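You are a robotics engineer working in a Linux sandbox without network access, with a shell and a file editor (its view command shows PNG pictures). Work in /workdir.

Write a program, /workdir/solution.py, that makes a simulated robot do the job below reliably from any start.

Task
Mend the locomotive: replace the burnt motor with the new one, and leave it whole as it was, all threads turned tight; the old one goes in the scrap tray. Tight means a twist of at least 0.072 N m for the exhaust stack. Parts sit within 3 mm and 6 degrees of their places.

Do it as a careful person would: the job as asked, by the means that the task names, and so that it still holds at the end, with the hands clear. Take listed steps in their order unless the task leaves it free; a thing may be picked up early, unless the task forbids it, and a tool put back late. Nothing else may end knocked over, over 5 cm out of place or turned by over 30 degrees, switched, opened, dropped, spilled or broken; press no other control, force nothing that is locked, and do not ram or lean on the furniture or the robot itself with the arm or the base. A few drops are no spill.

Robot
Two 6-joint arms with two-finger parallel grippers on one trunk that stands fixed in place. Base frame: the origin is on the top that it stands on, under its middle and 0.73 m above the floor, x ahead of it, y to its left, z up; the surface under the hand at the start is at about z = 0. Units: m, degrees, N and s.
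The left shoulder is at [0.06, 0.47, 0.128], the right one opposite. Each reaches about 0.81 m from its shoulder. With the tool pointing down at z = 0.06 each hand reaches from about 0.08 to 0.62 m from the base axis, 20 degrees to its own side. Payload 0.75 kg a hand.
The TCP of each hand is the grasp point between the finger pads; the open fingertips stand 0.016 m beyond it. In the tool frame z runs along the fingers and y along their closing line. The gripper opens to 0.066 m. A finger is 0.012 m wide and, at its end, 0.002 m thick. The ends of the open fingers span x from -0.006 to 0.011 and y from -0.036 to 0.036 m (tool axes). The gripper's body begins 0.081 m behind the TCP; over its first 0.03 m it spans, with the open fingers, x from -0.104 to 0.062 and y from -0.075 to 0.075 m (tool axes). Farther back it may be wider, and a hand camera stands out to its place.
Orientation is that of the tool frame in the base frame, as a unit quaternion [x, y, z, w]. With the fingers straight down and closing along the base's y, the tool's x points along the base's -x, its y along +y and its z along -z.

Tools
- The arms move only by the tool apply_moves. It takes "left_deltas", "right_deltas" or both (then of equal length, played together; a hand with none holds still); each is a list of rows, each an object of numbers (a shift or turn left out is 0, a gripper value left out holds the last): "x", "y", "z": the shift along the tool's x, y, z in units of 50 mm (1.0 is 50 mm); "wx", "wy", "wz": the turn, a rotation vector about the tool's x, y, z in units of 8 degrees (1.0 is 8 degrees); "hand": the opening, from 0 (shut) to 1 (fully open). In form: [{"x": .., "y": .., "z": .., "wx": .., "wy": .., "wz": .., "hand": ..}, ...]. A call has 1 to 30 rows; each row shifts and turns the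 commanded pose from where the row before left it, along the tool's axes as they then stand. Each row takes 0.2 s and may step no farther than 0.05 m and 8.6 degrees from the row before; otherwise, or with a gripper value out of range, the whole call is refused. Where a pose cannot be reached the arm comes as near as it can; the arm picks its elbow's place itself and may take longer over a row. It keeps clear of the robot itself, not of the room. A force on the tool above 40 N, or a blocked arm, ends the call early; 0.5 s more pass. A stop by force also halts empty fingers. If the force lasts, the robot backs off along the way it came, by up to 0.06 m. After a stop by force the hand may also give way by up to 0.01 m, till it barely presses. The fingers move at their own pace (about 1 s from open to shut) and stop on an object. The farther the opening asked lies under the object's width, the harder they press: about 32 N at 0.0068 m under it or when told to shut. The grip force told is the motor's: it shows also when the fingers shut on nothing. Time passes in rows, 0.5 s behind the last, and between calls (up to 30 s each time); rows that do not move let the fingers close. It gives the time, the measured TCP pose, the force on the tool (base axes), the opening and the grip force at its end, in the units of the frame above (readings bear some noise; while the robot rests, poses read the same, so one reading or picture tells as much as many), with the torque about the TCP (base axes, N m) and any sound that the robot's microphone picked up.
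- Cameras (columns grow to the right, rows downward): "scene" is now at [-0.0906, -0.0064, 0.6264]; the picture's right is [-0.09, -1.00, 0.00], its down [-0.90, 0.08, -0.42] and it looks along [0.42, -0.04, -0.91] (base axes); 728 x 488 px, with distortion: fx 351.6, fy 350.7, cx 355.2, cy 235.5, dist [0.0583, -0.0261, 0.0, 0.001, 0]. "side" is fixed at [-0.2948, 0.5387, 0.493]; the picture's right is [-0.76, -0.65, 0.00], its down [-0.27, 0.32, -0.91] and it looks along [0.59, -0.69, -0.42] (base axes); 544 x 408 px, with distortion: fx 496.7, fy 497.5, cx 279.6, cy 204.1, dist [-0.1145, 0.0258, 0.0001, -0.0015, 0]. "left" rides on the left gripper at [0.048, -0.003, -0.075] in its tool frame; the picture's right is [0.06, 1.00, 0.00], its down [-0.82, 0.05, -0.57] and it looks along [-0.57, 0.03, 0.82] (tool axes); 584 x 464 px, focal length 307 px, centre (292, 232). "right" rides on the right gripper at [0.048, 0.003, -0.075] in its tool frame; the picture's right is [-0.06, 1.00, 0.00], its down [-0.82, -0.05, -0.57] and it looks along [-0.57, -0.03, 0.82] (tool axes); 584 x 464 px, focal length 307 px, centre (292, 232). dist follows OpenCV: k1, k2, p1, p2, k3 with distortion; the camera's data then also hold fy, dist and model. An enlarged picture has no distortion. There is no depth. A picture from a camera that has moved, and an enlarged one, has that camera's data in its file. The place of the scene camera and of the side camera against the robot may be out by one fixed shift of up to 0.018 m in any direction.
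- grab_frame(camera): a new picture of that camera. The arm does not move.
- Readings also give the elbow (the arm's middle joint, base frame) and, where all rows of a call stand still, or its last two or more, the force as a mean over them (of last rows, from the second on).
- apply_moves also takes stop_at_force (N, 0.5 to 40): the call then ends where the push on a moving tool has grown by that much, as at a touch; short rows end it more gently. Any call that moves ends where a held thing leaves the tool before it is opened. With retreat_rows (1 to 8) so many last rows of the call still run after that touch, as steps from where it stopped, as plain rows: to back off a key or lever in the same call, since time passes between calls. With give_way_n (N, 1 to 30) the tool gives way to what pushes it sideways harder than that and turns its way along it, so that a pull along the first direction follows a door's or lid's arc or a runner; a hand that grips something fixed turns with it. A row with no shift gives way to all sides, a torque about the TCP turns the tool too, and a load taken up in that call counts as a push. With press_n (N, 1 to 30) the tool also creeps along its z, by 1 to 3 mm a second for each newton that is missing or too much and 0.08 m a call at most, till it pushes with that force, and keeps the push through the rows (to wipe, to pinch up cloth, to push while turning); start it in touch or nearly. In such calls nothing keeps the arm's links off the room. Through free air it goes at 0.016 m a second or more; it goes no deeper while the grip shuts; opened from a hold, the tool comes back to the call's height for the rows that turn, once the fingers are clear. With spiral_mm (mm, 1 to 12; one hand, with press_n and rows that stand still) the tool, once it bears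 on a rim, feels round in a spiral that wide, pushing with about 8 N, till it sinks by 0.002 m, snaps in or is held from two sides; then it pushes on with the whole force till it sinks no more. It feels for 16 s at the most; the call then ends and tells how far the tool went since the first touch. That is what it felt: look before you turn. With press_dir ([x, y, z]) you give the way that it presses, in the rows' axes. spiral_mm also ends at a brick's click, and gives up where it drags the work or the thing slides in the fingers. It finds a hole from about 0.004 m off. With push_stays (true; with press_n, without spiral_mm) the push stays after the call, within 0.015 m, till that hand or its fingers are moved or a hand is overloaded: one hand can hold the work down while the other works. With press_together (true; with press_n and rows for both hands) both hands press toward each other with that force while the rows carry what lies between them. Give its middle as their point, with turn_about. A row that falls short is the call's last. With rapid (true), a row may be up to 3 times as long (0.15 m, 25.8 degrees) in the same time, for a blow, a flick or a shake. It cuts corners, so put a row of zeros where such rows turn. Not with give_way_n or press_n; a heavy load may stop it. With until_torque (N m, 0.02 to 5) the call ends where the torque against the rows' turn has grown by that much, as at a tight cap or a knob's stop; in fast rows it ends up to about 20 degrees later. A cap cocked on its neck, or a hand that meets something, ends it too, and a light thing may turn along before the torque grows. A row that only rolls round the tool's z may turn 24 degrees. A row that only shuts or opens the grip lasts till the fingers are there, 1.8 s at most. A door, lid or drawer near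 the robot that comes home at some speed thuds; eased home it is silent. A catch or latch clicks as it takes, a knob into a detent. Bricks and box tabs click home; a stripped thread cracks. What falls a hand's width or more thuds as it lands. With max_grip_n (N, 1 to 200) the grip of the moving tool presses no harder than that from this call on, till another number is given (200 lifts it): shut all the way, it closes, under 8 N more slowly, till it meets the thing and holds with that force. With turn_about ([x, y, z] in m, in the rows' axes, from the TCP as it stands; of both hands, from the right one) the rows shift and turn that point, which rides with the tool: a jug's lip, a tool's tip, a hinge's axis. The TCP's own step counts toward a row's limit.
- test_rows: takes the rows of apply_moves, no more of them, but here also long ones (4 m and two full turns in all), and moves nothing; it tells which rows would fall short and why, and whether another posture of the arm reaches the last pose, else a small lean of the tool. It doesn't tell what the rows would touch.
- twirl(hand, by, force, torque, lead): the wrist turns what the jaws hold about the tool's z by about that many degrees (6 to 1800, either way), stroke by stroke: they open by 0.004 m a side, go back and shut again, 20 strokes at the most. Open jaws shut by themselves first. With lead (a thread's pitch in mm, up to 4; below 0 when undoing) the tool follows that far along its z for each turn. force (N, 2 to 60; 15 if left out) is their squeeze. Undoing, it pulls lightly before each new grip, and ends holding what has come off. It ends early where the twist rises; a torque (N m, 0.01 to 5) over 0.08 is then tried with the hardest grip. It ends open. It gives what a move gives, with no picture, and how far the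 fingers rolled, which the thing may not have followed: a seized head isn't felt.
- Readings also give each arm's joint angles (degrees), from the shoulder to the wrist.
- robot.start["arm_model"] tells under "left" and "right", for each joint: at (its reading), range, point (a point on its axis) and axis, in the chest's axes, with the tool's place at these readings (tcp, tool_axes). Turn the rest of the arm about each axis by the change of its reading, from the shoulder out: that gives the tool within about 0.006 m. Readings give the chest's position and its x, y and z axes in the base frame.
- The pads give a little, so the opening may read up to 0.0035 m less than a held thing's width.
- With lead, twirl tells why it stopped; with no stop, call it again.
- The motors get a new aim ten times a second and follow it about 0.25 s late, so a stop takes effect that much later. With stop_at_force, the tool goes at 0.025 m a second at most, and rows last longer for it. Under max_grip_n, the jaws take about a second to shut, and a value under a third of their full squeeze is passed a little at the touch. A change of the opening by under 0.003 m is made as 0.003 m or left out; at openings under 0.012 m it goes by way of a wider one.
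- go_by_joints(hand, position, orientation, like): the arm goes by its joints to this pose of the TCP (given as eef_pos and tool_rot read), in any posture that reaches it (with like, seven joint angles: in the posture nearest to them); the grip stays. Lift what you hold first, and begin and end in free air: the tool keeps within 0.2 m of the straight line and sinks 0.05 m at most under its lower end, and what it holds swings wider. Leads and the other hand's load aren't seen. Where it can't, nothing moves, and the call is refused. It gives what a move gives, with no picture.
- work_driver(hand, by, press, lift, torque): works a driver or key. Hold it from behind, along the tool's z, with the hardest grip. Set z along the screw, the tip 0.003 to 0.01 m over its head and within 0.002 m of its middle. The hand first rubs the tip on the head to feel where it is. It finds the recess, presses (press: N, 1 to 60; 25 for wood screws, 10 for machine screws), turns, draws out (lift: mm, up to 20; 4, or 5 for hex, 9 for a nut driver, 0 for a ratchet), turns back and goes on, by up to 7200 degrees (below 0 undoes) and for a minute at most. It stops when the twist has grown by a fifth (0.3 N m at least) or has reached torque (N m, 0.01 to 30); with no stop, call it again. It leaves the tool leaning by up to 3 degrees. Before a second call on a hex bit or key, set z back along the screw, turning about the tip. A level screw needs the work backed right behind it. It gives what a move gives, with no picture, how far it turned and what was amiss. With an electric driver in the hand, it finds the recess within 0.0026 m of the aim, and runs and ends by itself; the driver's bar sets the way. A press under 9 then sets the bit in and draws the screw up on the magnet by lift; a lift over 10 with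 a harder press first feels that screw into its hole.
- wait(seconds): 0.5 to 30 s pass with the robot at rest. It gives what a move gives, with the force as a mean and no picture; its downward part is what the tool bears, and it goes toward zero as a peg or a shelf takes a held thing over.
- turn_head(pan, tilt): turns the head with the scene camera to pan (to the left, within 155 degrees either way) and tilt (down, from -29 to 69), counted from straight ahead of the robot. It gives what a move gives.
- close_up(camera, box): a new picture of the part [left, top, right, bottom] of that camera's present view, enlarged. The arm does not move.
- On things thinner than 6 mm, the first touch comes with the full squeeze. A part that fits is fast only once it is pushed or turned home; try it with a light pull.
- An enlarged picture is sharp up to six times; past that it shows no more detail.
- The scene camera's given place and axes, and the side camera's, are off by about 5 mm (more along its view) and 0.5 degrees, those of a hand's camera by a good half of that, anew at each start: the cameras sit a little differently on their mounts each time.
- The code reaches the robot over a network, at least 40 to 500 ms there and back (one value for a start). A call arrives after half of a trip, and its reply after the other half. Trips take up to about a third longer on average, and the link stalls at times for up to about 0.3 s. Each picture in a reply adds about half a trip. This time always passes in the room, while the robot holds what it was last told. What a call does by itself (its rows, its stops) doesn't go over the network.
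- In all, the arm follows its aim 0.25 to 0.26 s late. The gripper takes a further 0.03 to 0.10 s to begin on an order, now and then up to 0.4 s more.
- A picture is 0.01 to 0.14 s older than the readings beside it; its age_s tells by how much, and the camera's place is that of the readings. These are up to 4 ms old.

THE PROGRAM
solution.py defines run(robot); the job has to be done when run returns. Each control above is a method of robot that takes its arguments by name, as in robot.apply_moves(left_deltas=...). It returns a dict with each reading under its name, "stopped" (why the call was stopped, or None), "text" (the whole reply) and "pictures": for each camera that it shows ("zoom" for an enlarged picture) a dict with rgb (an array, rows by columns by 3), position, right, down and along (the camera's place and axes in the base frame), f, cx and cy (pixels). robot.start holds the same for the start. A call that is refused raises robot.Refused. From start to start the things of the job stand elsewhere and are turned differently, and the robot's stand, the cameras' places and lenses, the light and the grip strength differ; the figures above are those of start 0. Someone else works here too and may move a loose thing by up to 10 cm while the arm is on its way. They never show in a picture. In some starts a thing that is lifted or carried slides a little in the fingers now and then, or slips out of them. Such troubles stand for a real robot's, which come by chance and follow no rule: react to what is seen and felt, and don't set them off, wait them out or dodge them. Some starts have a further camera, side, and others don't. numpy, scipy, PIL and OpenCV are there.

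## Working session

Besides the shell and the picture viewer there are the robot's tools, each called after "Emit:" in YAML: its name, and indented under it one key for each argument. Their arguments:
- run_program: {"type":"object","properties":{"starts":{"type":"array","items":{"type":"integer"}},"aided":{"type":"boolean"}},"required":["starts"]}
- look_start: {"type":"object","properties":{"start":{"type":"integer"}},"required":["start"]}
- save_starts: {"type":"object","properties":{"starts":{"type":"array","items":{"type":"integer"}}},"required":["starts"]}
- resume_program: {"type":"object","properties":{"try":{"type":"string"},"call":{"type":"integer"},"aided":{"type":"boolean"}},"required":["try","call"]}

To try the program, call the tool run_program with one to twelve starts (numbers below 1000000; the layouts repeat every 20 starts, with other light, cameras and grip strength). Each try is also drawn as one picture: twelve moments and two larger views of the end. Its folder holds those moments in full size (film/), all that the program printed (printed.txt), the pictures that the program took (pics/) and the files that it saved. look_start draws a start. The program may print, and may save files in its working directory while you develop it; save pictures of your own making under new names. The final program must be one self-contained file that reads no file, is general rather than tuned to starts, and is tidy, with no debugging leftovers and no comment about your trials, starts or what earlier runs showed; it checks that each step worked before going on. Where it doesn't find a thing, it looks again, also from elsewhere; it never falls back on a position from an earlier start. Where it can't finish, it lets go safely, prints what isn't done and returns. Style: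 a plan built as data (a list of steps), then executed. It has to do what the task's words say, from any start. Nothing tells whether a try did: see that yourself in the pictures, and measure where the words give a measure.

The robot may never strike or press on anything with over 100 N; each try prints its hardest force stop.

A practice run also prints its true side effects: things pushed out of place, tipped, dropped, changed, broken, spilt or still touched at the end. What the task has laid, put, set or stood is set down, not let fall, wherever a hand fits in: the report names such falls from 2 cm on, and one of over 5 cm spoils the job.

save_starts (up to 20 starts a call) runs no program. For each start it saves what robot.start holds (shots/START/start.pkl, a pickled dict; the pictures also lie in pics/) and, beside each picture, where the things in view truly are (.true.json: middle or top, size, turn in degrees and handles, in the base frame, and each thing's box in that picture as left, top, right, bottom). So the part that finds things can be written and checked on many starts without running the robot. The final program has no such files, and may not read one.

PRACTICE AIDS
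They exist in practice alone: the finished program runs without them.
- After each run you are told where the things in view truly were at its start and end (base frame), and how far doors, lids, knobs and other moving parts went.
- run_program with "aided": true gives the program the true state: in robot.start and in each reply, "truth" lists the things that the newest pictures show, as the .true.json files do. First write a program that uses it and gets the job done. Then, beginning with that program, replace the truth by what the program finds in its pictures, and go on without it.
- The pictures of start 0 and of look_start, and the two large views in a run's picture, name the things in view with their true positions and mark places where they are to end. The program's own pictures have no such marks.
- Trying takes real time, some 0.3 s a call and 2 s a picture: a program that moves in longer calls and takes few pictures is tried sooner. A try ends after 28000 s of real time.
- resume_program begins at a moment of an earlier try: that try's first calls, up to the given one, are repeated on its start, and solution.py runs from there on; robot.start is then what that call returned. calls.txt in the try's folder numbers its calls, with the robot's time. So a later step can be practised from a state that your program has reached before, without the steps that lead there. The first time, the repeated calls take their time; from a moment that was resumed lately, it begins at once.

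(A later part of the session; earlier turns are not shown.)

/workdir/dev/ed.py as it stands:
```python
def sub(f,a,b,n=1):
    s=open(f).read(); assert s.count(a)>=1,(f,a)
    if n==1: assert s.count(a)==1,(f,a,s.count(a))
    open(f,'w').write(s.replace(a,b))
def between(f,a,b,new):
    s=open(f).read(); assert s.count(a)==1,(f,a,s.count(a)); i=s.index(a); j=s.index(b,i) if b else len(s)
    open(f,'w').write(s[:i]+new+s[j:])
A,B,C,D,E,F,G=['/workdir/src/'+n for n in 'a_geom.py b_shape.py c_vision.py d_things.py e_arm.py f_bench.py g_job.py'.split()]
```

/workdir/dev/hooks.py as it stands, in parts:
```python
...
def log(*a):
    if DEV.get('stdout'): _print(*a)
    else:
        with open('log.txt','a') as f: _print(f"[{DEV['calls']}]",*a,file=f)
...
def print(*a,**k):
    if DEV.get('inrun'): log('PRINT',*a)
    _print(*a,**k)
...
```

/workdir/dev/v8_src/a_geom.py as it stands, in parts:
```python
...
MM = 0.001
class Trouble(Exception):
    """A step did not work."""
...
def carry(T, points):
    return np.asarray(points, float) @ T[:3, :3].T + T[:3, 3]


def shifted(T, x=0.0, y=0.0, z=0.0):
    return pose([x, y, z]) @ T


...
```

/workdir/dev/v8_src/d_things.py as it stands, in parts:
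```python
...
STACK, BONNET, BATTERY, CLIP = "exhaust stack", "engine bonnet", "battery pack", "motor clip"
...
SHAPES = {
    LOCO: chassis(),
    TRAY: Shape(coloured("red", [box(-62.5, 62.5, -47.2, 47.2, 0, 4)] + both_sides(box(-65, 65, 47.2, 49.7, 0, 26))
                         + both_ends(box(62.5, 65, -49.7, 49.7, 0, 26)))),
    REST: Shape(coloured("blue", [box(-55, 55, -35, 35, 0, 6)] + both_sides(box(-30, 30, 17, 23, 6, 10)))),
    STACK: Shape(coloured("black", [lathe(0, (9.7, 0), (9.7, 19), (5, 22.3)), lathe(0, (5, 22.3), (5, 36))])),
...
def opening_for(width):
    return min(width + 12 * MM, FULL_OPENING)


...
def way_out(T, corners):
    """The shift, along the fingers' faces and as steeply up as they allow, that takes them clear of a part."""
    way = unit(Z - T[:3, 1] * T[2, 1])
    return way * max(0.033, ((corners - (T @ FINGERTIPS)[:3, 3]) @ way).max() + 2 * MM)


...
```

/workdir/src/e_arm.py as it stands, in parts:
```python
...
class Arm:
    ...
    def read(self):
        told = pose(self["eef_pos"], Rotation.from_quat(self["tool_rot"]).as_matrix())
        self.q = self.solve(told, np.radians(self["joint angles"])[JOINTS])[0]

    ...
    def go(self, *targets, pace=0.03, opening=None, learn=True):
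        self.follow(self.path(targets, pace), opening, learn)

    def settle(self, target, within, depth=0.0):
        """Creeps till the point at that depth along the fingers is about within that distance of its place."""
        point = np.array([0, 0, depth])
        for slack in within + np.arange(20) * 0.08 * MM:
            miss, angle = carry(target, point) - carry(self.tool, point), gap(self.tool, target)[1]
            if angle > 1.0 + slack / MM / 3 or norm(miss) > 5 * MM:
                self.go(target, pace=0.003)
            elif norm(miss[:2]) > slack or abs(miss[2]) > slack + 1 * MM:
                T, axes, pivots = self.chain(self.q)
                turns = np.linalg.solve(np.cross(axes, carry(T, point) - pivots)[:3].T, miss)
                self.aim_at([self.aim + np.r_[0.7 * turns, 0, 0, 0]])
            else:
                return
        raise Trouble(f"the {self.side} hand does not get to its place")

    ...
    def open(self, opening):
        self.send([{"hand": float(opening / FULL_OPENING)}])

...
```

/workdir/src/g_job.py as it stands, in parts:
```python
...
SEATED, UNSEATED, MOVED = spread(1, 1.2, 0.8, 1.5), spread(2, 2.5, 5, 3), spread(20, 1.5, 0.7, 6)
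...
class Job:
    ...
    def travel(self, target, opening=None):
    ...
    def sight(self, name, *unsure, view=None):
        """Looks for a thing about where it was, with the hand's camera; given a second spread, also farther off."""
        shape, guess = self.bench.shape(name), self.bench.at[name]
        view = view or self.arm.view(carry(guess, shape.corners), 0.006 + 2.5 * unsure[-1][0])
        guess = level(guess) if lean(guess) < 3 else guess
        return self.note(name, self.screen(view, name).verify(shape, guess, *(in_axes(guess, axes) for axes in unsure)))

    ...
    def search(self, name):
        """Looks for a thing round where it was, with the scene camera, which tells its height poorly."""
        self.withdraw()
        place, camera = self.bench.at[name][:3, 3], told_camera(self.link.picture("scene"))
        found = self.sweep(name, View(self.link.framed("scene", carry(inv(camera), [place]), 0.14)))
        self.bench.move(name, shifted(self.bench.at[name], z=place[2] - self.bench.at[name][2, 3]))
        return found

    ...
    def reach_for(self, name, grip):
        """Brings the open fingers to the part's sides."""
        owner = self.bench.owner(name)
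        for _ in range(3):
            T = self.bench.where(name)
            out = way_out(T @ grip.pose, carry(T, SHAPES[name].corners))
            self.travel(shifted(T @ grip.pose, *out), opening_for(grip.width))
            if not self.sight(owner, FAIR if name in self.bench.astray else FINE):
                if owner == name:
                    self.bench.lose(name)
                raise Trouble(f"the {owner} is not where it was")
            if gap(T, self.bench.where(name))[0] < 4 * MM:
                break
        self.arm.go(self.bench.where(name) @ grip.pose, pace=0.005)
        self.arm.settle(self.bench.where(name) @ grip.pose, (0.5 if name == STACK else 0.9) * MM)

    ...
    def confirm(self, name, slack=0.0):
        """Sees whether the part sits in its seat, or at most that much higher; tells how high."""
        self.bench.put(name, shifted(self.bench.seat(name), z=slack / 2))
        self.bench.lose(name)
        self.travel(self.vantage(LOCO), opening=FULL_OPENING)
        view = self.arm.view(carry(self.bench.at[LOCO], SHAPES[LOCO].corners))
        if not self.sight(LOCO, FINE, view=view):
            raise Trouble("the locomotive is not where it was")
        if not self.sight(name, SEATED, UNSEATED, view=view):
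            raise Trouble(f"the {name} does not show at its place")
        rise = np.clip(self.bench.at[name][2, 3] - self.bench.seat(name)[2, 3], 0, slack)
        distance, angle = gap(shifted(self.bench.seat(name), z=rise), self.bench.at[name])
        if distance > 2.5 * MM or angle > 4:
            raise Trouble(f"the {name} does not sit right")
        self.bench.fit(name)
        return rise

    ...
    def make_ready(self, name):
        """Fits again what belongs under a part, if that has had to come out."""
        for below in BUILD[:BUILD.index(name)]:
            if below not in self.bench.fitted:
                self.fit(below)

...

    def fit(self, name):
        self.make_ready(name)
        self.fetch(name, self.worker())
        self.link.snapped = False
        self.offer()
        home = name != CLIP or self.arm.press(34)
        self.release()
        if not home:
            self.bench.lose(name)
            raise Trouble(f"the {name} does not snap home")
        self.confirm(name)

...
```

View /workdir/pics/v.png

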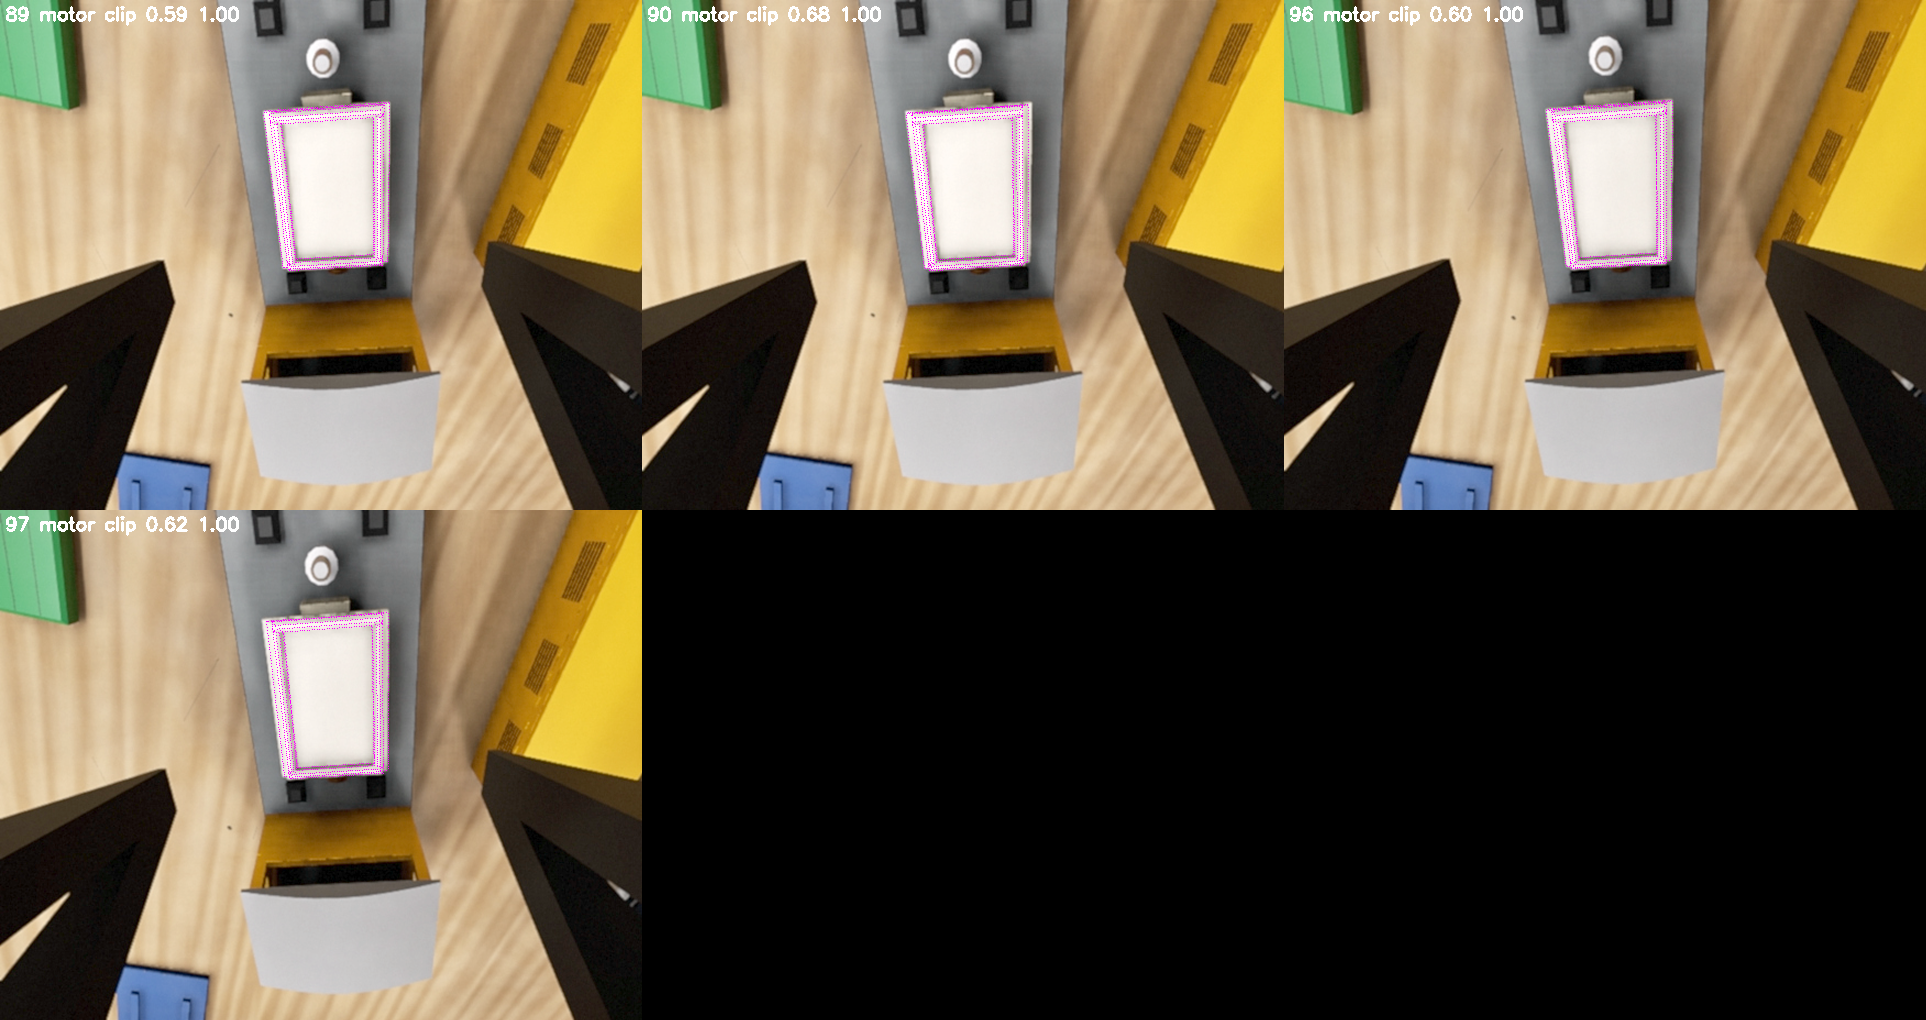

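```bash
cd /workdir; cat > dev/conf.py <<'E'
import glob,re,numpy as np,collections
Z={'motor':49,'clip':53,'pack':72,'bonnet':65,'stack':110}
rows=collections.defaultdict(list)
for f in sorted(glob.glob('runs/0[345]*/log.txt')):
    L=[l for l in open(f).read().split('\n') if 'TEXT' not in l and 'WAYS' not in l and 'MOVED' not in l]
    for i,l in enumerate(L):
        if 'confirm' in l and i+4<len(L) and ' l ' in L[i+2] and ' l ' in L[i+3]:
            def p(x):
                m=re.search(r'(L\d+) l (\w+) s=([\d.]+) c=([\d.]+) v=([\d.]+) (BAD )?d=\[(.*?)\](.*)',x)
                return m[2],float(m[3]),float(m[4]),np.array(m[7].split(),float),m[8],m[1]
            a,b=p(L[i+2]),p(L[i+3]); t=re.search(r'T\[\s*(-?\d+)\s+(-?\d+)\s+(-?\d+)\]y(-?\d+)t(\d+)',a[4])
            if not t: continue
            dz,tilt=int(t[3])-Z[a[0]],int(t[5])
            rows[a[0]].append((f[5:-8],a[5],a[1]+.5*a[2],b[1]+.5*b[2],a[3],b[3],dz,tilt%180,'PRINT' in L[i+4],a[1]))
for k,R in rows.items():
    print('==',k,len(R),'near score pct',np.percentile([r[9] for r in R],[0,5,50]).round(2))
    good=[r for r in R if r[6]==0 and r[7]==0]
    print('  seated',len(good),'gain pct',np.percentile([r[3]-r[2] for r in good],[50,90,99,100]).round(3),'near dist max',np.round(sorted(np.linalg.norm(r[4][:3]) for r in good)[-3:],1),'ang',np.round(sorted(np.linalg.norm(r[4][3:]) for r in good)[-3:],1))
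    for r in R:
        if r[8] or (k!='stack' and (r[6]!=0 or r[7]!=0)) : print('   ',r[0],r[1],round(r[2],2),round(r[3],2),r[4],r[5],'dz',r[6],'tilt',r[7],'FAIL' if r[8] else '')
E
python dev/conf.py; grep -c "does not come off" runs/*/printed.txt | grep -v ":0"; n=$(grep -n STOPPED runs/051_start80/log.txt | head -1 | cut -d: -f1); sed -n "$((n-12)),$((n+52))p" runs/051_start80/log.txt | grep -v TEXT | cut -c1-170
```

```text
== motor 93 near score pct [0.79 0.84 0.93]
  seated 93 gain pct [0.    0.02  0.126 0.135] near dist max [1.4 1.5 1.6] ang [0.6 0.6 0.7]
    047_start88 L078 1.16 1.29 [-0.1  0.2  0.8  0.1  0.1  0. ] [ 0.5  0.3  2.7  0.3 -0.5  0.1] dz 0 tilt 0 FAIL
    047_start88 L097 1.16 1.29 [-0.1  0.9  0.9  0.1  0.2 -0. ] [ 0.6  0.7  2.9 -1.  -0.4  0. ] dz 0 tilt 0 FAIL
== clip 92 near score pct [0.43 0.55 0.68]
  seated 92 gain pct [0.03  0.06  0.085 0.09 ] near dist max [1.2 1.2 1.3] ang [0.5 0.9 1.1]
    051_start22 L100 1.06 1.14 [ 0.4 -0.1  0.9 -0.  -0.2 -0. ] [-1.8 -0.9 -0.4 -2.4  5.2  0.6] dz 0 tilt 0 FAIL
    051_start22 L107 1.09 1.18 [ 0.5 -0.1  1.1  0.  -0.  -0. ] [-2.2  0.1 -0.6  1.2  5.8 -0.4] dz 0 tilt 0 FAIL
    051_start22 L114 1.07 1.15 [ 0.3 -0.1  0.6 -0.1 -0.2 -0. ] [-2.3  0.1 -2.9 -0.8  3.2  0.2] dz 0 tilt 0 FAIL
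    051_start26 L089 1.09 1.18 [ 0.5 -0.1  0.9  0.1 -0.4  0.1] [-2.5  0.7 -3.1  0.6  3.5  0.2] dz 0 tilt 0 FAIL
== pack 88 near score pct [0.75 0.81 0.92]
  seated 88 gain pct [0.    0.01  0.035 0.035] near dist max [0.9 0.9 1. ] ang [0.6 0.6 0.8]
== bonnet 77 near score pct [0.96 0.96 0.99]
  seated 77 gain pct [0.   0.01 0.02 0.02] near dist max [1. 1. 1.] ang [0.3 0.3 0.4]
== stack 130 near score pct [0.76 0.88 0.96]
  seated 65 gain pct [0.    0.023 0.047 0.05 ] near dist max [0.7 0.7 0.8] ang [0.4 0.4 0.4]
runs/035_start6/printed.txt:1
runs/051_start22/printed.txt:3
runs/051_start26/printed.txt:7
runs/051_start80/printed.txt:1
[279]   park right
[279]   spot [ 395. -440.    0.    0.    0.  150.]
[290]    lower None 31.0/1 27.7/1 25.6/1 25.2/3 22.7/2 21.3/3 21.2/5 20.7/8 20.6/13
[290]   release right
[293] === STEP 5 pull off the motor clip sim 974.9 real 1811 pics 53
[293]   choose motor clip right w 45 pt [ 2. -0. 20.] tool down [0. 0. 1.] part down [ 0. -0. -1.] rest [-0. -0. -1.] usual
[293]   find right locomotive
[295]    WAYS 4 0 0.28 0 room 70 66 142
[296]    L052 l locomot s=0.78 c=0.93 v=9.3 d=[ 0.3 -0.4 -0.3  0.   0.1 -0.1] T[218 -34  56]y-66t0
[296]   choose motor clip right w 45 pt [ 2. -0. 20.] tool down [0. 0. 1.] part down [ 0. -0. -1.] rest [-0. -0. -1.] usual
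[296]   reach_for right motor clip
[298]    L053 l locomot s=0.82 c=0.91 v=8.0 d=[-0.5 -0.1  0.4 -0.   0.   0.1] T[218 -34  56]y-66t0
[303] STOPPED apply_moves stopped in row 5 (right hand): the force on the tool passed its limit at 44 N (the readings are from after the stop); the commanded pose is now 
[303] PRINT Trying to pull off the motor clip: the right hand was stopped: stopped in row 5 (right hand): the force on the tool passed its limit at 44 N (the readings are
[303]   recover right
[306]   find right locomotive
[308]    L054 l locomot s=0.78 c=0.92 v=9.3 d=[-0.3 -0.3 -0.  -0.1  0.2  0. ] T[218 -34  56]y-66t0
[308]   choose motor clip right w 45 pt [ 2. -0. 20.] tool down [ 0. -0.  1.] part down [ 0.  0. -1.] rest [-0. -0. -1.] usual
[308]   find right locomotive
[310]    L055 l locomot s=0.78 c=0.93 v=9.3 d=[ 0.4  0.3 -0.  -0.1  0.1 -0. ] T[218 -34  56]y-66t0
[310]   choose motor clip right w 45 pt [ 2. -0. 20.] tool down [ 0. -0.  1.] part down [ 0.  0. -1.] rest [-0. -0. -1.] usual
[310]   reach_for right motor clip
[312]    L056 l locomot s=0.87 c=0.86 v=7.6 d=[ 0.2 -1.1 -2.1 -0.4 -0.2 -0.1] T[218 -34  56]y-66t0
[317]    settle 4 [ 0.1 -1.   0.5  0.8  0.7 -0.5]
[318]    shut 0.0441 32.9
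[318]    over_seat 0.3 [-0.   1.2  0.   0.8 -0.   0.5]
[319] MOVED diesel locomotive [0.219, -0.034, 0.056] -66.0 -> [0.218, -0.037, 0.057] -66.0 1
[320]    L057 l locomot s=0.79 c=0.69 v=2.7 d=[ 3.2 -0.8  3.4 -0.4 -1.1  0.6] T[218 -38  57]y-66t1
[320]    over_seat -1.3 [ 1.6  0.4 -1.8  0.6 -0.5  0.1]
[321] PRINT Trying to pull off the motor clip: the motor clip does not come off.
[321]   recover right
[324]   find right locomotive
[326]    L058 l locomot s=0.76 c=0.92 v=9.1 d=[ 3.9 -0.1  2.1  0.   0.   0.8] T[219 -39  56]y-65t0
[326]   choose motor clip right w 45 pt [ 2. -0. 20.] tool down [0. 0. 1.] part down [ 0. -0. -1.] rest [-0. -0. -1.] usual
[326]   find right locomotive
[328]    L059 l locomot s=0.75 c=0.91 v=9.2 d=[ 0.2  0.   0.3  0.1  0.  -0. ] T[219 -39  56]y-65t0
[328]   choose motor clip right w 45 pt [ 2. -0. 20.] tool down [0. 0. 1.] part down [ 0. -0. -1.] rest [-0. -0. -1.] usual
[328]   reach_for right motor clip
[330]    L060 l locomot s=0.85 c=0.90 v=7.4 d=[-0.9 -0.5 -0.1 -0.2  0.2  0.1] T[219 -39  56]y-65t0
[334]    settle 3 [ 0.6 -0.6 -0.6  0.7  0.1 -0.3]
```

```bash
cd /workdir; n=$(grep -n "L060" runs/051_start80/log.txt | cut -d: -f1); sed -n "$n,$((n+14))p" runs/051_start80/log.txt | grep -v TEXT | cut -c1-170; awk '$1>=297 && $1<=304 || $1>=313 && $1<=321 || $1>=334 && $1<=339' runs/051_start80/trace.txt | cut -c1-230; echo; awk '$1>=391 && $1<=395 || $1>=410 && $1<=414' runs/051_start26/trace.txt | cut -c1-230; echo; grep -n -A12 "STEP 5" runs/051_start26/log.txt | cut -c1-150; grep -B12 "does not come off" runs/035_start6/log.txt | cut -c1-150
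```

```text
[330]    L060 l locomot s=0.85 c=0.90 v=7.4 d=[-0.9 -0.5 -0.1 -0.2  0.2  0.1] T[219 -39  56]y-65t0
[334]    settle 3 [ 0.6 -0.6 -0.6  0.7  0.1 -0.3]
[335]    shut 0.0441 32.2
[335]    over_seat 0.2 [-0.   0.1  0.   0.6 -0.   0.4]
[336] MOVED diesel locomotive [0.219, -0.039, 0.056] -65.0 -> [0.218, -0.043, 0.056] -65.0 0
[337]    L061 l locomot s=0.83 c=0.84 v=2.2 d=[ 4.1 -1.9 -0.2 -0.1 -0.1  0.6] T[218 -43  56]y-65t0
[337]    over_seat 14.0 [-2.9  2.8 13.6  0.9  0.2 -0.1]
[337]   lift right
297 apply 9 r 992.9 [231.  -62.8 109. ] F [3.1, 5.3, -0.2] T [-0.02, 0.13, 0.01] w 0.0563 0.2 q [ 65.   19.4  86.8   5.1  74.7 -50.2] aim [ 65.5  19.7  87.3   5.4  74.6 -50.1]  
299 apply 12 r 999.0 [230.5 -62.3  85.2] F [2.1, 2.6, 11.5] T [-0.37, 0.31, 0.17] w 0.0567 0.9 q [ 65.1  20.7  89.5   5.2  70.4 -50.5] aim [ 65.5  21.9  90.6   5.5  69.3 -50.3]  
300 apply 9 r 1001.8 [230.6 -62.2  85.2] F [-1.3, -4.4, 11.2] T [-0.05, 0.13, 0.09] w 0.0567 0.8 q [ 65.   20.6  89.7   5.5  70.1 -50.9] aim [ 65.5  22.4  90.8   5.6  69.2 -50.4]  
301 apply 9 r 1004.8 [230.5 -62.2  85.1] F [-0.9, -5.1, 17.5] T [-0.17, 0.32, 0.16] w 0.057 1.0 q [ 65.   20.5  89.8   5.3  69.9 -51. ] aim [ 65.5  22.9  91.    5.7  69.  -50.6]  
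302 apply 9 r 1007.6 [230.6 -62.1  85. ] F [0.3, -2.7, 22.8] T [-0.47, 0.53, 0.33] w 0.057 1.3 q [ 64.9  20.5  89.9   5.6  69.8 -51.2] aim [ 65.5  23.4  91.2   5.8  68.9 -50.7]  
303 apply 9 r 1009.5 [230.6 -62.1  85.3] F [-0.2, -1.5, 7.2] T [-0.01, 0.12, 0.07] w 0.057 1.4 q [ 65.1  20.4  89.9   5.2  69.8 -51.1] aim [ 65.6  24.   91.4   5.9  68.7 -50.7]  
304 wait 0 r 1011.5 [230.5 -62.1  85.5] F [1.8, 0.1, 3.4] T [-0.13, 0.17, 0.06] w 0.0567 0.2 q [ 65.1  20.4  89.9   5.2  69.8 -51.1] aim [ 65.1  20.4  89.9   5.2  69.8 -51. ]  
313 apply 7 r 1031.9 [223.9 -63.3  71.2] F [0.3, 1.2, 3.9] T [-0.19, 0.06, 0.07] w 0.0574 0.0 q [ 65.4  21.7  90.8   6.2  69.2 -50.9] aim [ 65.3  22.6  90.8   6.4  69.3 -51. ]  
314 apply 1 r 1033.1 [223.8 -63.6  69.5] F [-3.9, -8.1, -0.2] T [0.11, -0.04, -0.03] w 0.0574 0.1 q [ 65.4  21.9  90.8   6.2  69.2 -50.9] aim [ 65.4  22.5  90.6   6.4  69.3 -51. ]  
315 apply 1 r 1034.3 [223.8 -63.4  69.6] F [-3.5, -7.6, -0.7] T [0.13, -0.1, 0.0] w 0.0574 0.1 q [ 65.4  22.   90.8   6.2  69.2 -50.9] aim [ 65.4  22.3  90.4   6.4  69.3 -51. ]  
316 apply 1 r 1035.5 [223.9 -62.8  70.3] F [-0.2, -2.9, 0.3] T [-0.22, 0.03, 0.05] w 0.0574 0.0 q [ 65.4  22.   90.6   6.2  69.3 -50.9] aim [ 65.5  22.2  90.2   6.4  69.3 -51. ]  
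317 apply 1 r 1036.7 [224.6 -61.3  72.4] F [-3.3, -6.1, -2.0] T [0.08, -0.04, 0.04] w 0.0574 0.1 q [ 65.4  22.   90.2   6.2  69.5 -50.9] aim [ 65.6  22.   90.1   6.4  69.3 -51. ]  
318 apply 2 r 1038.8 [224.1 -60.8  72.5] F [0.0, -0.9, 1.2] T [-0.19, 0.05, 0.06] w 0.0441 32.9 q [ 65.5  22.   90.1   6.3  69.4 -50.9] aim [ 65.6  22.   90.1   6.4  69.3 -51. ]  
319 apply 8 r 1041.4 [223.8 -64.6  74.1] F [-1.3, -2.5, -4.0] T [-0.17, 0.01, 0.03] w 0.0441 32.5 q [ 65.7  21.9  89.8   5.3  71.  -50.5] aim [ 65.6  22.   89.4   5.4  71.2 -50.7] motor clip T[228 -58  55]y-66t1
321 apply 6 r 1045.9 [224.1 -65.3  71.6] F [-4.6, -11.0, 9.7] T [-0.04, -0.14, 0.01] w 0.0441 32.7 q [ 65.6  22.   90.3   5.3  70.4 -50.8] aim [ 65.6  22.8  90.5   5.4  69.4 -50.7] motor clip T[228 -59  53]y-65t0
334 apply 1 r 1074.6 [225.4 -65.2  75.8] F [-0.2, -1.3, -0.3] T [0.17, -0.13, -0.04] w 0.057 0.2 q [ 64.8  20.6  91.7   6.9  68.6 -52.3] aim [ 65.   20.7  91.4   7.1  69.1 -52.5]  
335 apply 2 r 1076.7 [224.6 -65.4  75.6] F [0.5, -0.3, 0.6] T [0.19, -0.09, 0.01] w 0.0441 32.2 q [ 64.9  20.6  91.7   6.9  68.6 -52.3] aim [ 65.   20.7  91.4   7.1  69.1 -52.5]  
336 apply 8 r 1079.3 [225.2 -66.   88.9] F [0.9, 2.6, 0.7] T [-0.21, 0.02, 0.03] w 0.0441 32.6 q [ 64.9  19.5  90.7   6.7  70.5 -52.4] aim [ 64.8  19.6  90.6   6.7  70.5 -52.6] motor clip T[229 -59  66]y-65t0
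338 apply 8 r 1084.5 [227.1 -66.6 110.6] F [3.2, 4.4, 2.1] T [-0.16, 0.19, 0.06] w 0.0441 33.0 q [ 64.8  18.1  88.5   6.   73.8 -52.4] aim [ 64.8  18.1  88.4   6.4  74.  -52.6] motor clip T[232 -59  88]y-65t1

391 apply 11 r 948.0 [228.5 -77.9  70.4] F [1.5, 3.7, 0.8] T [-0.17, 0.1, 0.02] w 0.057 0.0 q [ 64.7  19.   95.1   4.7  66.4 -42.1] aim [ 64.6  19.   94.6   5.   66.9 -42.2]  
392 apply 2 r 949.4 [228.5 -78.   70.3] F [1.6, 5.8, 1.9] T [-0.24, 0.06, 0.02] w 0.044 33.2 q [ 64.7  19.   95.1   4.7  66.4 -42.2] aim [ 64.6  19.   94.6   5.   66.9 -42.2]  
393 apply 8 r 951.7 [227.6 -80.2  73.2] F [-0.1, -1.9, -9.1] T [-0.07, 0.02, -0.03] w 0.044 32.9 q [ 64.7  19.   94.6   4.6  67.9 -42.1] aim [ 64.6  18.2  93.7   4.9  68.6 -42.4] motor clip T[230 -78  56]y-74t2
395 apply 6 r 955.2 [228.5 -80.9  70.5] F [0.1, -1.2, 2.9] T [-0.37, 0.2, 0.08] w 0.044 32.8 q [ 64.7  18.9  95.3   4.5  66.9 -42.3] aim [ 64.6  19.   94.7   4.9  66.8 -42.4] motor clip T[231 -79  53]y-74t0
410 apply 1 r 981.9 [228.5 -80.5  70.1] F [3.4, 6.4, 1.0] T [0.08, -0.09, 0.03] w 0.057 0.1 q [ 64.6  18.4  96.    4.6  65.8 -42.6] aim [ 64.7  18.2  95.7   4.9  66.5 -42.4]  
411 apply 2 r 983.7 [228.5 -80.7  70. ] F [2.5, 5.9, 0.0] T [-0.06, 0.13, 0.0] w 0.044 33.0 q [ 64.7  18.4  96.    4.5  65.7 -42.6] aim [ 64.7  18.2  95.7   4.9  66.5 -42.4]  
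412 apply 8 r 985.9 [227.4 -82.1  74.3] F [-0.4, 0.1, -7.2] T [-0.22, 0.12, 0.01] w 0.044 32.9 q [ 64.7  18.4  95.2   4.4  67.6 -42.4] aim [ 64.7  17.7  94.4   4.9  68.1 -42.4] motor clip T[230 -81  57]y-74t3
414 apply 6 r 989.3 [229.  -80.9  70.9] F [-0.5, -5.1, -2.1] T [0.19, 0.14, 0.08] w 0.044 33.3 q [ 64.5  18.4  96.    4.6  65.9 -42.8] aim [ 64.7  18.5  95.4   4.9  66.3 -42.4] motor clip T[232 -79  54]y-73t0

125:[164] === STEP 5 pull off the motor clip sim 341.3 real 530 pics 28
126-[164]   choose motor clip right w 45 pt [ 2. -0. 20.] tool down [-0.  0.  1.] part down [-0. -0. -1.] rest [-0. -0. -1.] usual
127-[164]   find right locomotive
128-[166]    L037 l locomot s=0.69 c=0.93 v=9.1 d=[-0.2 -0.7 -0.   0.1  0.1 -0. ] T[224 -55  56]y-74t0
129-[166]   choose motor clip right w 45 pt [ 2. -0. 20.] tool down [0. 0. 1.] part down [ 0. -0. -1.] rest [-0. -0. -1.] usual
130-[166]   reach_for right motor clip
131-[168]    L038 l locomot s=0.73 c=0.91 v=7.9 d=[ 0.1  0.7  0.1  0.1 -0.1  0. ] T[224 -55  56]y-74t0
132-[174]    settle 5 [ 0.3 -0.1 -0.7  0.2 -0.   0.1]
133-[175]    shut 0.044 33.1
134-[175]    over_seat 0.1 [-0.   0.   0.   0.2 -0.   0. ]
135-[176] TEXT apply_moves ['heard: pop']
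136-[177]    L039 l locomot s=0.84 c=0.84 v=2.3 d=[ 0.5 -0.3 -0.1 -0.1 -0.3  0.1] T[224 -55  56]y-74t0
137-[177]    over_seat 12.2 [-1.4  1.1 11.8  0.5  0.4 -0.1]
[602]   H05 study motor clip lead [ 111.2 -107.    15.4] score 0.00 mid [ 128. -105.   50.] down [-0.93 -0.26  0.27] T[229 -75  53]y-75t0 32s
[610]   H06 study motor clip lead [291.6  25.4   0. ] score 0.00 mid [266.   8.  28.] down [-0.25 -0.97 -0.05] T[229 -75  53]y-75t0 29s
[610]   choose motor clip right w 45 pt [ 2. -0. 20.] tool down [-0. -0.  1.] part down [-0.  0. -1.] rest [-0. -0. -1.] usual
[610]   reach_for right motor clip
[612]    L147 l clip s=0.76 c=0.99 v=13.0 d=[ 1.   0.8 -0.2 -0.  -0.1 -0.1] T[229 -75  53]y-75t0
[617]    settle 4 [ 0.6  0.4  1.4 -0.3 -0.  -0.1]
[618]    shut 0.044 26.6
[618]    over_seat 0.1 [ 0.1  0.3  0.1 -0.4 -0.1 -0.2]
[619] MOVED diesel locomotive [0.223, -0.054, 0.056] -75.0 -> [0.221, -0.059, 0.057] -75.0 2
[620]    L148 l locomot s=0.77 c=0.50 v=2.8 d=[ 5.5 -3.6  1.6 -0.9 -1.5 -0.2] T[221 -59  57]y-75t2
[620]    over_seat 0.1 [ 0.3 -0.1  0.1 -0.3  0.2  0.1]
[621] MOVED diesel locomotive [0.221, -0.059, 0.057] -75.0 -> [0.223, -0.056, 0.056] -75.0 0
[621] PRINT Trying to fit the battery pack: the motor clip does not come off.
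```

```bash
cd /workdir; python - <<'E'
import glob,re,numpy as np
R=[]
for f in sorted(glob.glob('runs/0[345]*/log.txt')):
    s=open(f).read()
    if 'STEP 5' not in s or 'STEP 6' not in s: continue
    seg=s[s.index('STEP 5'):s.index('STEP 6')]
    m=re.search(r'\[(\d+)\]    over_seat ([-\d.]+).*\n(?:.*(?:TEXT|MOVED).*\n)*.* l locomot .*d=\[(.*?)\] (.*)\n.*over_seat ([-\d.]+)',seg)
    if not m: continue
    k=int(m[1])+1
    tr=[l for l in open(f.replace('log','trace')) if l.startswith(f'{k} ')]
    F=re.search(r'F \[(.*?)\]',tr[0])[1] if tr else ''
    snd=re.findall(r'heard[^\']*',seg[m.start():m.end()])
    R.append((float(m[5]),f[5:-8],m[3],m[4],F,snd))
R.sort()
print(len(R))
for r in R[:14]+R[-4:]: print(r)
E
```

```text
92
(-1.3, '051_start80', ' 3.2 -0.8  3.4 -0.4 -1.1  0.6', 'T[218 -38  57]y-66t1', '-1.3, -2.5, -4.0', ['heard: snap'])
(5.9, '051_start99', '-0.7  0.3 -0.3 -0.  -0.1 -0.1', 'T[282 -22  56]y-125t0', '3.2, 6.3, 0.0', ['heard: pop'])
(6.2, '035_start0', '-0.8  0.4  0.  -0.2 -0.1 -0.1', 'T[219 -35  56]y-68t0', '0.9, 4.4, -2.1', [])
(6.8, '036_start35', '-0.   0.   0.1  0.   0.1 -0.2', 'T[293 -56  56]y-73t0', '0.1, 0.8, -2.5', [])
(7.0, '035_start4', '-0.   0.4  0.2 -0.2  0.2  0.1', 'T[243 -87  56]y-43t0', '3.0, 4.5, -2.2', [])
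(7.0, '039_start47', ' 0.2 -0.3  0.2 -0.1 -0.3  0.1', 'T[220 -57  56]y-119t0', '2.7, 6.8, -1.4', ['heard: pop'])
(7.3, '051_start28', ' 0.2 -1.   0.6 -0.1  0.  -0.5', 'T[210 -10  56]y-11t0', '1.7, 5.0, -1.2', [])
(7.4, '036_start20', ' 0.  -0.1 -0.1 -0.2 -0.1 -0. ', 'T[218 -34  56]y-67t0', '-0.1, 0.3, -2.0', ['heard: pop'])
(7.4, '047_start91', '-0.4  0.   0.2 -0.1 -0.   0. ', 'T[333 -20  56]y-104t0', '-1.8, -3.4, -3.2', ['heard: pop'])
(7.5, '046_start76', ' 0.  -0.  -0.1 -0.1 -0.1  0. ', 'T[286 -38  56]y-123t0', '2.3, 4.7, -1.3', ['heard: pop'])
(7.6, '033_start8', ' 0.6 -0.1  0.  -0.1  0.   0.1', 'T[210 -10  56]y-11t0', '2.5, 8.6, 0.4', ['heard: pop'])
(7.6, '035_start2', ' 0.1  0.6  0.1 -0.1 -0.   0.2', 'T[183 -67  56]y-70t0', '2.4, 6.5, -0.4', ['heard: pop'])
(7.7, '051_start93', '-0.  -0.3 -0.1 -0.2  0.1 -0. ', 'T[404 -96  56]y-56t0', '7.4, 9.1, -0.1', ['heard: pop'])
(7.9, '042_start52', '-0.1 -0.1  0.1 -0.1 -0.1 -0.3', 'T[234 -41  56]y-115t0', '-0.5, 1.1, -2.6', [])
(12.1, '036_start38', '-0.  -0.  -0.4  0.   0.4 -0.1', 'T[261 -97  56]y-38t0', '-2.6, -4.5, -3.7', ['heard: pop'])
(12.2, '051_start26', ' 0.5 -0.3 -0.1 -0.1 -0.3  0.1', 'T[224 -55  56]y-74t0', '3.4, 5.6, 1.2', ['heard: pop'])
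(12.9, '046_start74', ' 0.2  0.1  0.   0.1 -0.  -0. ', 'T[219  -1  56]y-156t0', '1.0, 4.3, 0.1', [])
(13.8, '047_start70', ' 0.2  0.3 -0.1 -0.  -0.1 -0. ', 'T[333 -83  56]y-127t0', '1.4, 3.3, 1.3', [])
```

```bash
cd /workdir; awk -F'[][]' '$2>=296 && $2<=340' runs/051_start80/log.txt | grep -o "^\[[0-9]*\].*heard[^']*" | cut -c1-12,60-200; grep -h "heard" runs/051_start26/log.txt runs/051_start22/log.txt | cut -c1-120; python - <<'E'
import glob,re,numpy as np
R=[];pops=[]
for f in sorted(glob.glob('runs/0[345]*/log.txt')):
    try: tr={int(l.split()[0]):l for l in open(f.replace('log','trace'))}
    except: continue
    s=open(f).read()
    for m in re.finditer(r'\[(\d+)\]    settle (\d+)',s):
        k,n=int(m[1]),int(m[2])
        F=[float(re.search(r'F \[(.*?)\]',tr[j])[1].split(',')[2]) for j in range(k-n,k) if j in tr]
        if F: R.append((max(F),f[5:-8],k,n))
    if 'STEP 5' in s and 'STEP 6' in s:
        seg=s[s.index('STEP 5'):s.index('STEP 6')]; m=re.search(r'\[(\d+)\]    shut',seg); p=re.search(r'\[(\d+)\] TEXT.*pop',s)
        if m: pops.append(int(p[1])-int(m[1]) if p else None)
R.sort(); print(len(R)); print(R[-22:]); import collections; print(collections.Counter(pops))
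E
```

```text
[318] TEXT a
[319] TEXT a
[336] TEXT a
[176] TEXT apply_moves ['heard: pop']
[370] TEXT apply_moves ['heard: snap']
[162] TEXT apply_moves ['heard: pop']
[322] TEXT apply_moves ['heard: snap']
[340] TEXT apply_moves ['heard: thud']
2187
[(3.7, '046_start69', 564, 3), (3.8, '034_start17', 169, 5), (3.8, '046_start74', 62, 6), (3.8, '051_start80', 650, 5), (3.9, '035_start7', 446, 4), (3.9, '036_start36', 170, 5), (3.9, '046_start66', 628, 3), (3.9, '051_start80', 317, 4), (4.0, '033_start13', 75, 6), (4.0, '035_start9', 654, 7), (4.0, '038_start108', 415, 5), (4.0, '042_start59', 452, 3), (4.0, '051_start28', 68, 3), (4.1, '033_start13', 385, 8), (4.1, '035_start9', 616, 17), (4.3, '046_start64', 356, 3), (4.5, '042_start59', 552, 5), (4.6, '034_start7', 364, 4), (5.1, '046_start62', 229, 5), (8.5, '051_start31', 160, 7), (13.5, '039_start42', 174, 9), (14.1, '039_start48', 490, 7)]
Counter({1: 58, 0: 35})
```

```bash
cd /workdir; grep -v TEXT runs/051_start31/log.txt | grep -B16 -A8 "did not close" | cut -c1-190; echo; grep -v TEXT runs/051_start31/log.txt | grep -B8 -A12 "stack is not where" | cut -c1-190; echo;  grep -v TEXT runs/051_start93/log.txt | grep -B12 -A22 "cannot reach that" | cut -c1-190
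```

```text
[255]    L051 l clip s=0.84 c=0.94 v=12.0 d=[-0.6  0.1 -0.   0.1  0.1 -0.1] T[326 -41  85]y-104t0
[255]   park right
[255]   spot [ 380. -290.    0.    0.    0. -120.]
[267]    lower None 40.2/2 39.6/3 38.1/4 35.7/4 33.2/2 30.5/2 30.4/5 30.3/6 30.3/9
[267]   release right
[270] === STEP 6 put the burnt motor in the scrap tray sim 689.9 real 1176 pics 52
[270]   find right scrap tray
[272]    L052 l tray s=0.87 c=0.76 v=7.7 d=[-3.2 -1.2  0.8 -0.2 -0.6 -0.5] T[ 249 -312   13]y-97t0
[272]   choose burnt motor right w 28 pt [ 2. -0. 14.] tool down [-0. -0.  1.] part down [-0.  0. -1.] rest [-0. -0. -1.] usual
[272]   find right locomotive
[274]    L053 l locomot s=0.83 c=0.85 v=8.9 d=[-0.5 -0.1  0.1 -0.1  0.  -0.1] T[333 -20  56]y-104t0
[274]   choose burnt motor right w 28 pt [ 2. -0. 14.] tool down [ 0. -0.  1.] part down [ 0.  0. -1.] rest [-0. -0. -1.] usual
[274]   reach_for right burnt motor
[276]    L054 l locomot s=0.82 c=0.84 v=7.7 d=[ 0.8  0.1 -1.1 -0.1 -0.3  0.1] T[333 -20  56]y-104t0
[278]    settle 1 [-0.3  0.6  1.9 -0.2  0.2 -0.1]
[279]    shut 0.036 18.5
[279] PRINT Trying to put the burnt motor in the scrap tray: the fingers did not close on the burnt motor.
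[279]   recover right
[282]   find right locomotive
[284]    L055 l locomot s=0.84 c=0.91 v=6.7 d=[-0.9  0.1  1.1  0.   0.  -0.1] T[333 -20  56]y-104t0
[284]   find right burnt motor
[284]   hunt right burnt motor
[291]   H04 study burnt motor lead [327.9 -45.8  38.1] score 0.74 mid [330. -38.  49.] down [-0.01  0.02 -1.  ] T[330 -34  49]y-104t0 43s
[291]   choose burnt motor right w 28 pt [ 2. -0. 14.] tool down [-0.01 -0.02  1.  ] part down [-0.01  0.02 -1.  ] rest [-0. -0. -1.] usual
[291]   reach_for right burnt motor

[111]   find right locomotive
[113]    L029 l locomot s=0.94 c=0.90 v=3.9 d=[ 0.8  2.4  0.1  0.2 -0.1 -0.1] T[333 -20  56]y-104t0
[113]   find right exhaust stack
[113]   hunt right exhaust stack
[120]   H01 study exhaust stack lead [ 200.6 -138.6    0. ] score 0.75 mid [ 226. -127.    9.] down [-1.    0.02  0.02] T[ 226 -123   10]y120t90 41s
[120]   choose exhaust stack right w 19 pt [ 0.  0. 13.] tool down [-0.01  0.02  1.  ] part down [-1.    0.02  0.02] rest [-1. -0. -0.] 
[120]   reach_for right exhaust stack
[123]    L030 l stack s=0.00 c=0.00 v=3.3 BAD d=[ 0.  0. -0. -0.  0. -0.] T[ 220 -177   10]y-160t90
[123] PRINT Trying to unscrew the exhaust stack: the exhaust stack is not where it was.
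[123]   recover right
[126]   find right locomotive
[128]    L031 l locomot s=0.88 c=0.92 v=3.9 d=[-0.4  0.3 -0.5  0.4  0.1 -0.1] T[333 -20  56]y-104t0
[128]   find right exhaust stack
[128]   hunt right exhaust stack
[135]   H02 study exhaust stack lead [ 210.6 -135.6    9.1] score 0.00 mid [ 228. -171.   31.] down [ 0.33 -0.38 -0.86] T[ 220 -177   10]y-160t90 25s
[137]   O01 T[ 220 -177   10]y-160t90
[139]   O02 T[ 220 -177   10]y-160t90
[142]   O03 T[ 220 -177   10]y-160t90
[142]   spots [ 218. -180.    0.] [ 228. -184.    0.] [167. -47.  10.] [ 215. -189.    0.] [ 286. -126.   16.] [ 292. -270.    9.] [180. -40.   4.] [ 311. -116.   38.]
[149]   H03 study exhaust stack lead [ 218.1 -180.1    0. ] score 0.77 mid [ 219. -180.   11.] down [-0.99 -0.13  0.01] T[ 220 -177   10]y-160t90 43s
[149]   choose exhaust stack right w 19 pt [ 0.  0. 13.] tool down [-0.5   0.13  0.86] part down [-0.99 -0.13  0.01] rest [-0. -0. -1.] 

[208]   find right battery pack
[208]   hunt right battery pack
[215]   H02 study battery pack lead [ 435.5 -167.2   37.8] score 0.00 mid [ 450. -166.   59.] down [ 0.24 -0.9   0.37] T[471 -47  16]y-29t90 31s
[217]   O01 T[471 -47  16]y-29t90
[219]   O02 T[471 -47  16]y-29t90
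[222]   O03 T[471 -47  16]y-29t90
[222]   spots [473. -28.   0.] [473. -25.   0.] [474. -35.   0.]
[229]   H03 study battery pack lead [473.1 -28.    0. ] score 0.94 mid [464. -32.  17.] down [-0.  1. -0.] T[471 -47  16]y-29t90 52s
[229]   choose battery pack right w 16 pt [0. 8. 8.] tool down [0.21 0.   0.98] part down [ 0. -1. -0.] rest [-0. -1. -0.] 
[229]   reach_for right battery pack
[232]    L047 l pack s=0.92 c=0.88 v=3.9 d=[ 1.1  7.8 -5.5  1.3  0.2  0.6] T[471 -47  16]y-29t90
[234]    L048 l pack s=0.93 c=0.86 v=3.9 d=[-0.3  3.8  0.6  1.3 -0.3  0.2] T[471 -47  16]y-29t90
[234] PRINT Trying to lift out the battery pack: the right hand cannot reach that far.
[234]   recover right
[237]   find right locomotive
[240]    L049 l locomot s=0.76 c=0.93 v=9.1 d=[ 0.1  0.2  0.5 -0.1  0.2 -0. ] T[404 -96  56]y-56t0
[240]   find right battery pack
[240]   hunt right battery pack
[247]   H04 study battery pack lead [470.8 -20.8  28.2] score 0.90 mid [463. -33.  17.] down [0.   1.   0.06] T[471 -47  16]y-29t90 47s
[247]   choose battery pack right NO GRIP
[257]    lower None 51.4/1 49.4/3 49.0/6 49.0/3 49.1/3 49.0/7 49.1/15
[259] PRINT Trying to lift out the battery pack: neither hand can get at the battery pack.
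[259]   recover right
[262]   find right locomotive
[264]    L050 l locomot s=0.81 c=0.93 v=9.3 d=[-0.2 -0.2 -0.4 -0.   0.2  0.1] T[404 -96  56]y-56t0
[264]   find right battery pack
[264]   hunt right battery pack
[271]   H05 study battery pack lead [459.8 -40.   17. ] score 0.88 mid [480. -47.  16.] down [-0. -1. -0.] T[487 -63  16]y-29t90 52s
[271]   choose battery pack right w 16 pt [18.  8.  8.] tool down [0.35 0.   0.94] part down [-0. -1. -0.] rest [-0. -1. -0.] 
[271]   reach_for right battery pack
[273]    L051 l pack s=0.88 c=0.98 v=2.7 d=[ 0.2  0.1 -0.3  0.5  0.  -0.3] T[487 -63  16]y-29t90
[280]    settle 6 [ 0.6 -0.1  1.8  0.   0.  -0.1]
[281]    shut 0.0151 19.6
[282]   lift right
[284]    L052 l pack s=0.97 c=0.89 v=3.3 d=[-0.  -0.3  0.1 -0.2  0.   0.1] T[484 -65  32]y-28t89
```

```bash
cd /workdir/dev; python - <<'E'
from ed import *
sub(G,'''        if not self.sight(name, SEATED, UNSEATED, view=view):''','''        # The clip's rim is all parallel edges, which a wider search would take for one another.
        if not self.sight(name, *[SEATED] if name == CLIP else [SEATED, UNSEATED], view=view):''')
sub(G,'''        if distance > 2.5 * MM or angle > 4:''','''        if distance > 3.3 * MM or angle > 4:''')
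sub(G,'''    def fit(self, name):
        self.make_ready(name)''','''    def fit(self, name):
        if name in self.bench.fitted:
            return
        self.make_ready(name)''')
sub(G,'''            if below not in self.bench.fitted:
                self.fit(below)''','''            self.fit(below)''')
sub(G,'''            out = way_out(T @ grip.pose, carry(T, SHAPES[name].corners))
            self.travel(shifted(T @ grip.pose, *out), opening_for(grip.width))
''','''            over = shifted(T @ grip.pose, *way_out(T @ grip.pose, carry(T, SHAPES[name].corners)))
            self.travel(over, opening_for(grip.width))
            self.arm.settle(over, 2 * MM)
''')
sub(E,'''            if angle > 1.0 + slack / MM / 3 or norm(miss) > 5 * MM:
                self.go(target, pace=0.003)''','''            if self["ft_force"][2] > 16:
                raise Trouble(f"the {self.side} hand has come down on something")
            if angle > 1.0 + slack / MM / 3 or norm(miss) > 5 * MM:
                self.go(target, pace=0.003)''')
E
cd ..; python - <<'E'
import glob,re,numpy as np
R=[]
for f in sorted(glob.glob('runs/0[345]*/log.txt')):
    try: tr={int(l.split()[0]):l for l in open(f.replace('log','trace'))}
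    except: continue
    s=open(f).read()
    for m in re.finditer(r'\[(\d+)\]    settle (\d+)',s):
        k,n=int(m[1]),int(m[2])
        F=[float(re.search(r'F \[(.*?)\]',tr[j])[1].split(',')[2]) for j in range(k-n,k+1) if j in tr]
        if F: R.append((max(F),f[5:-8],k,n))
    for m in re.finditer(r'\[(\d+)\]   reach_for',s):
        k=int(m[1])
        F=[float(re.search(r'F \[(.*?)\]',tr[j])[1].split(',')[2]) for j in range(k+1,k+3) if j in tr]
        if F: R.append((max(F),f[5:-8],k,'hover'))
R.sort(); print(len(R)); print(R[-22:])
E
```

```text
5124
[(4.7, '042_start65', 220, 'hover'), (4.8, '046_start62', 20, 'hover'), (4.9, '035_start2', 18, 'hover'), (4.9, '035_start4', 1356, 'hover'), (4.9, '046_start69', 564, 3), (4.9, '047_start82', 18, 'hover'), (5.0, '036_start25', 317, 'hover'), (5.0, '038_start102', 18, 'hover'), (5.1, '034_start2', 18, 'hover'), (5.1, '046_start62', 229, 5), (5.2, '035_start4', 593, 'hover'), (5.3, '039_start42', 161, 'hover'), (5.3, '042_start58', 146, 'hover'), (5.3, '042_start58', 176, 'hover'), (5.6, '039_start42', 18, 'hover'), (5.6, '042_start58', 191, 'hover'), (5.7, '042_start58', 221, 'hover'), (6.1, '042_start58', 236, 'hover'), (7.8, '035_start5', 173, 4), (8.5, '051_start31', 160, 7), (13.5, '039_start42', 174, 9), (14.1, '039_start48', 490, 7)]
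```

```bash
cd /workdir/dev; python - <<'E'
from ed import *
sub(G,'''        # The clip's rim is all parallel edges, which a wider search would take for one another.
        if not self.sight(name, *[SEATED] if name == CLIP else [SEATED, UNSEATED], view=view):''','''        # The clip's rim is all parallel edges, which a wider search would take for one another.
        wider = [] if name == CLIP else [UNSEATED]
        if not self.sight(name, SEATED, *wider, view=view):''')
E
cd ..; cat src/*.py > solution.py; python -m py_compile solution.py; awk 'length>120' solution.py | wc -l; cp solution.py dev/final_052.py; head -30 solution.py; cat dev/meas.py
```

```text
0
"""Mends the toy locomotive: strips it, swaps the motor and builds it up again.

Things are found by fitting wire models to the pictures. Lengths are in metres and angles in
degrees, except that the models are drawn in millimetres and joints are held in radians.
"""
from collections import namedtuple
from contextlib import suppress
from functools import cache
from itertools import product

import cv2
import numpy as np
from numpy.linalg import inv, norm
from scipy.ndimage import gaussian_filter, grey_opening, maximum_filter
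from scipy.optimize import least_squares
from scipy.spatial import ConvexHull
from scipy.spatial.transform import Rotation

MM = 0.001


class Trouble(Exception):
    """A step did not work."""


# ---------------------------------------------------------------------------------- poses

def pose(place=(0, 0, 0), turn=None):
    T = np.eye(4)
    T[:3, 3] = place
"""stdin rows: start  loco x y yaw | motor x y z yaw | bonnet x y z yaw | stack x y z | burnt x y z | tray x y yaw (mm)"""
import sys,numpy as np
for l in sys.stdin:
    if not l.strip(): continue
    s,*p=[np.array(x.split(),float) for x in l.split('|')]
    L,M,B,S,O,T=p; a=np.radians(L[2]); R=np.array([[np.cos(a),np.sin(a)],[-np.sin(a),np.cos(a)]])
    e=lambda P,x,z: np.linalg.norm(np.r_[R@(P[:2]-L[:2])-[x,0],P[2]-z])
    b=np.radians(T[2]); o=np.array([[np.cos(b),np.sin(b)],[-np.sin(b),np.cos(b)]])@(O[:2]-T[:2])
    print(int(s[0]),f'motor {e(M,14.7,49):.1f}mm {M[3]-L[2]:+.0f}deg  bonnet {e(B,26,65):.1f}mm {B[3]-L[2]:+.0f}deg  stack {e(S,68,110):.1f}mm  burnt in tray at {o.round()} z {O[2]}')
```

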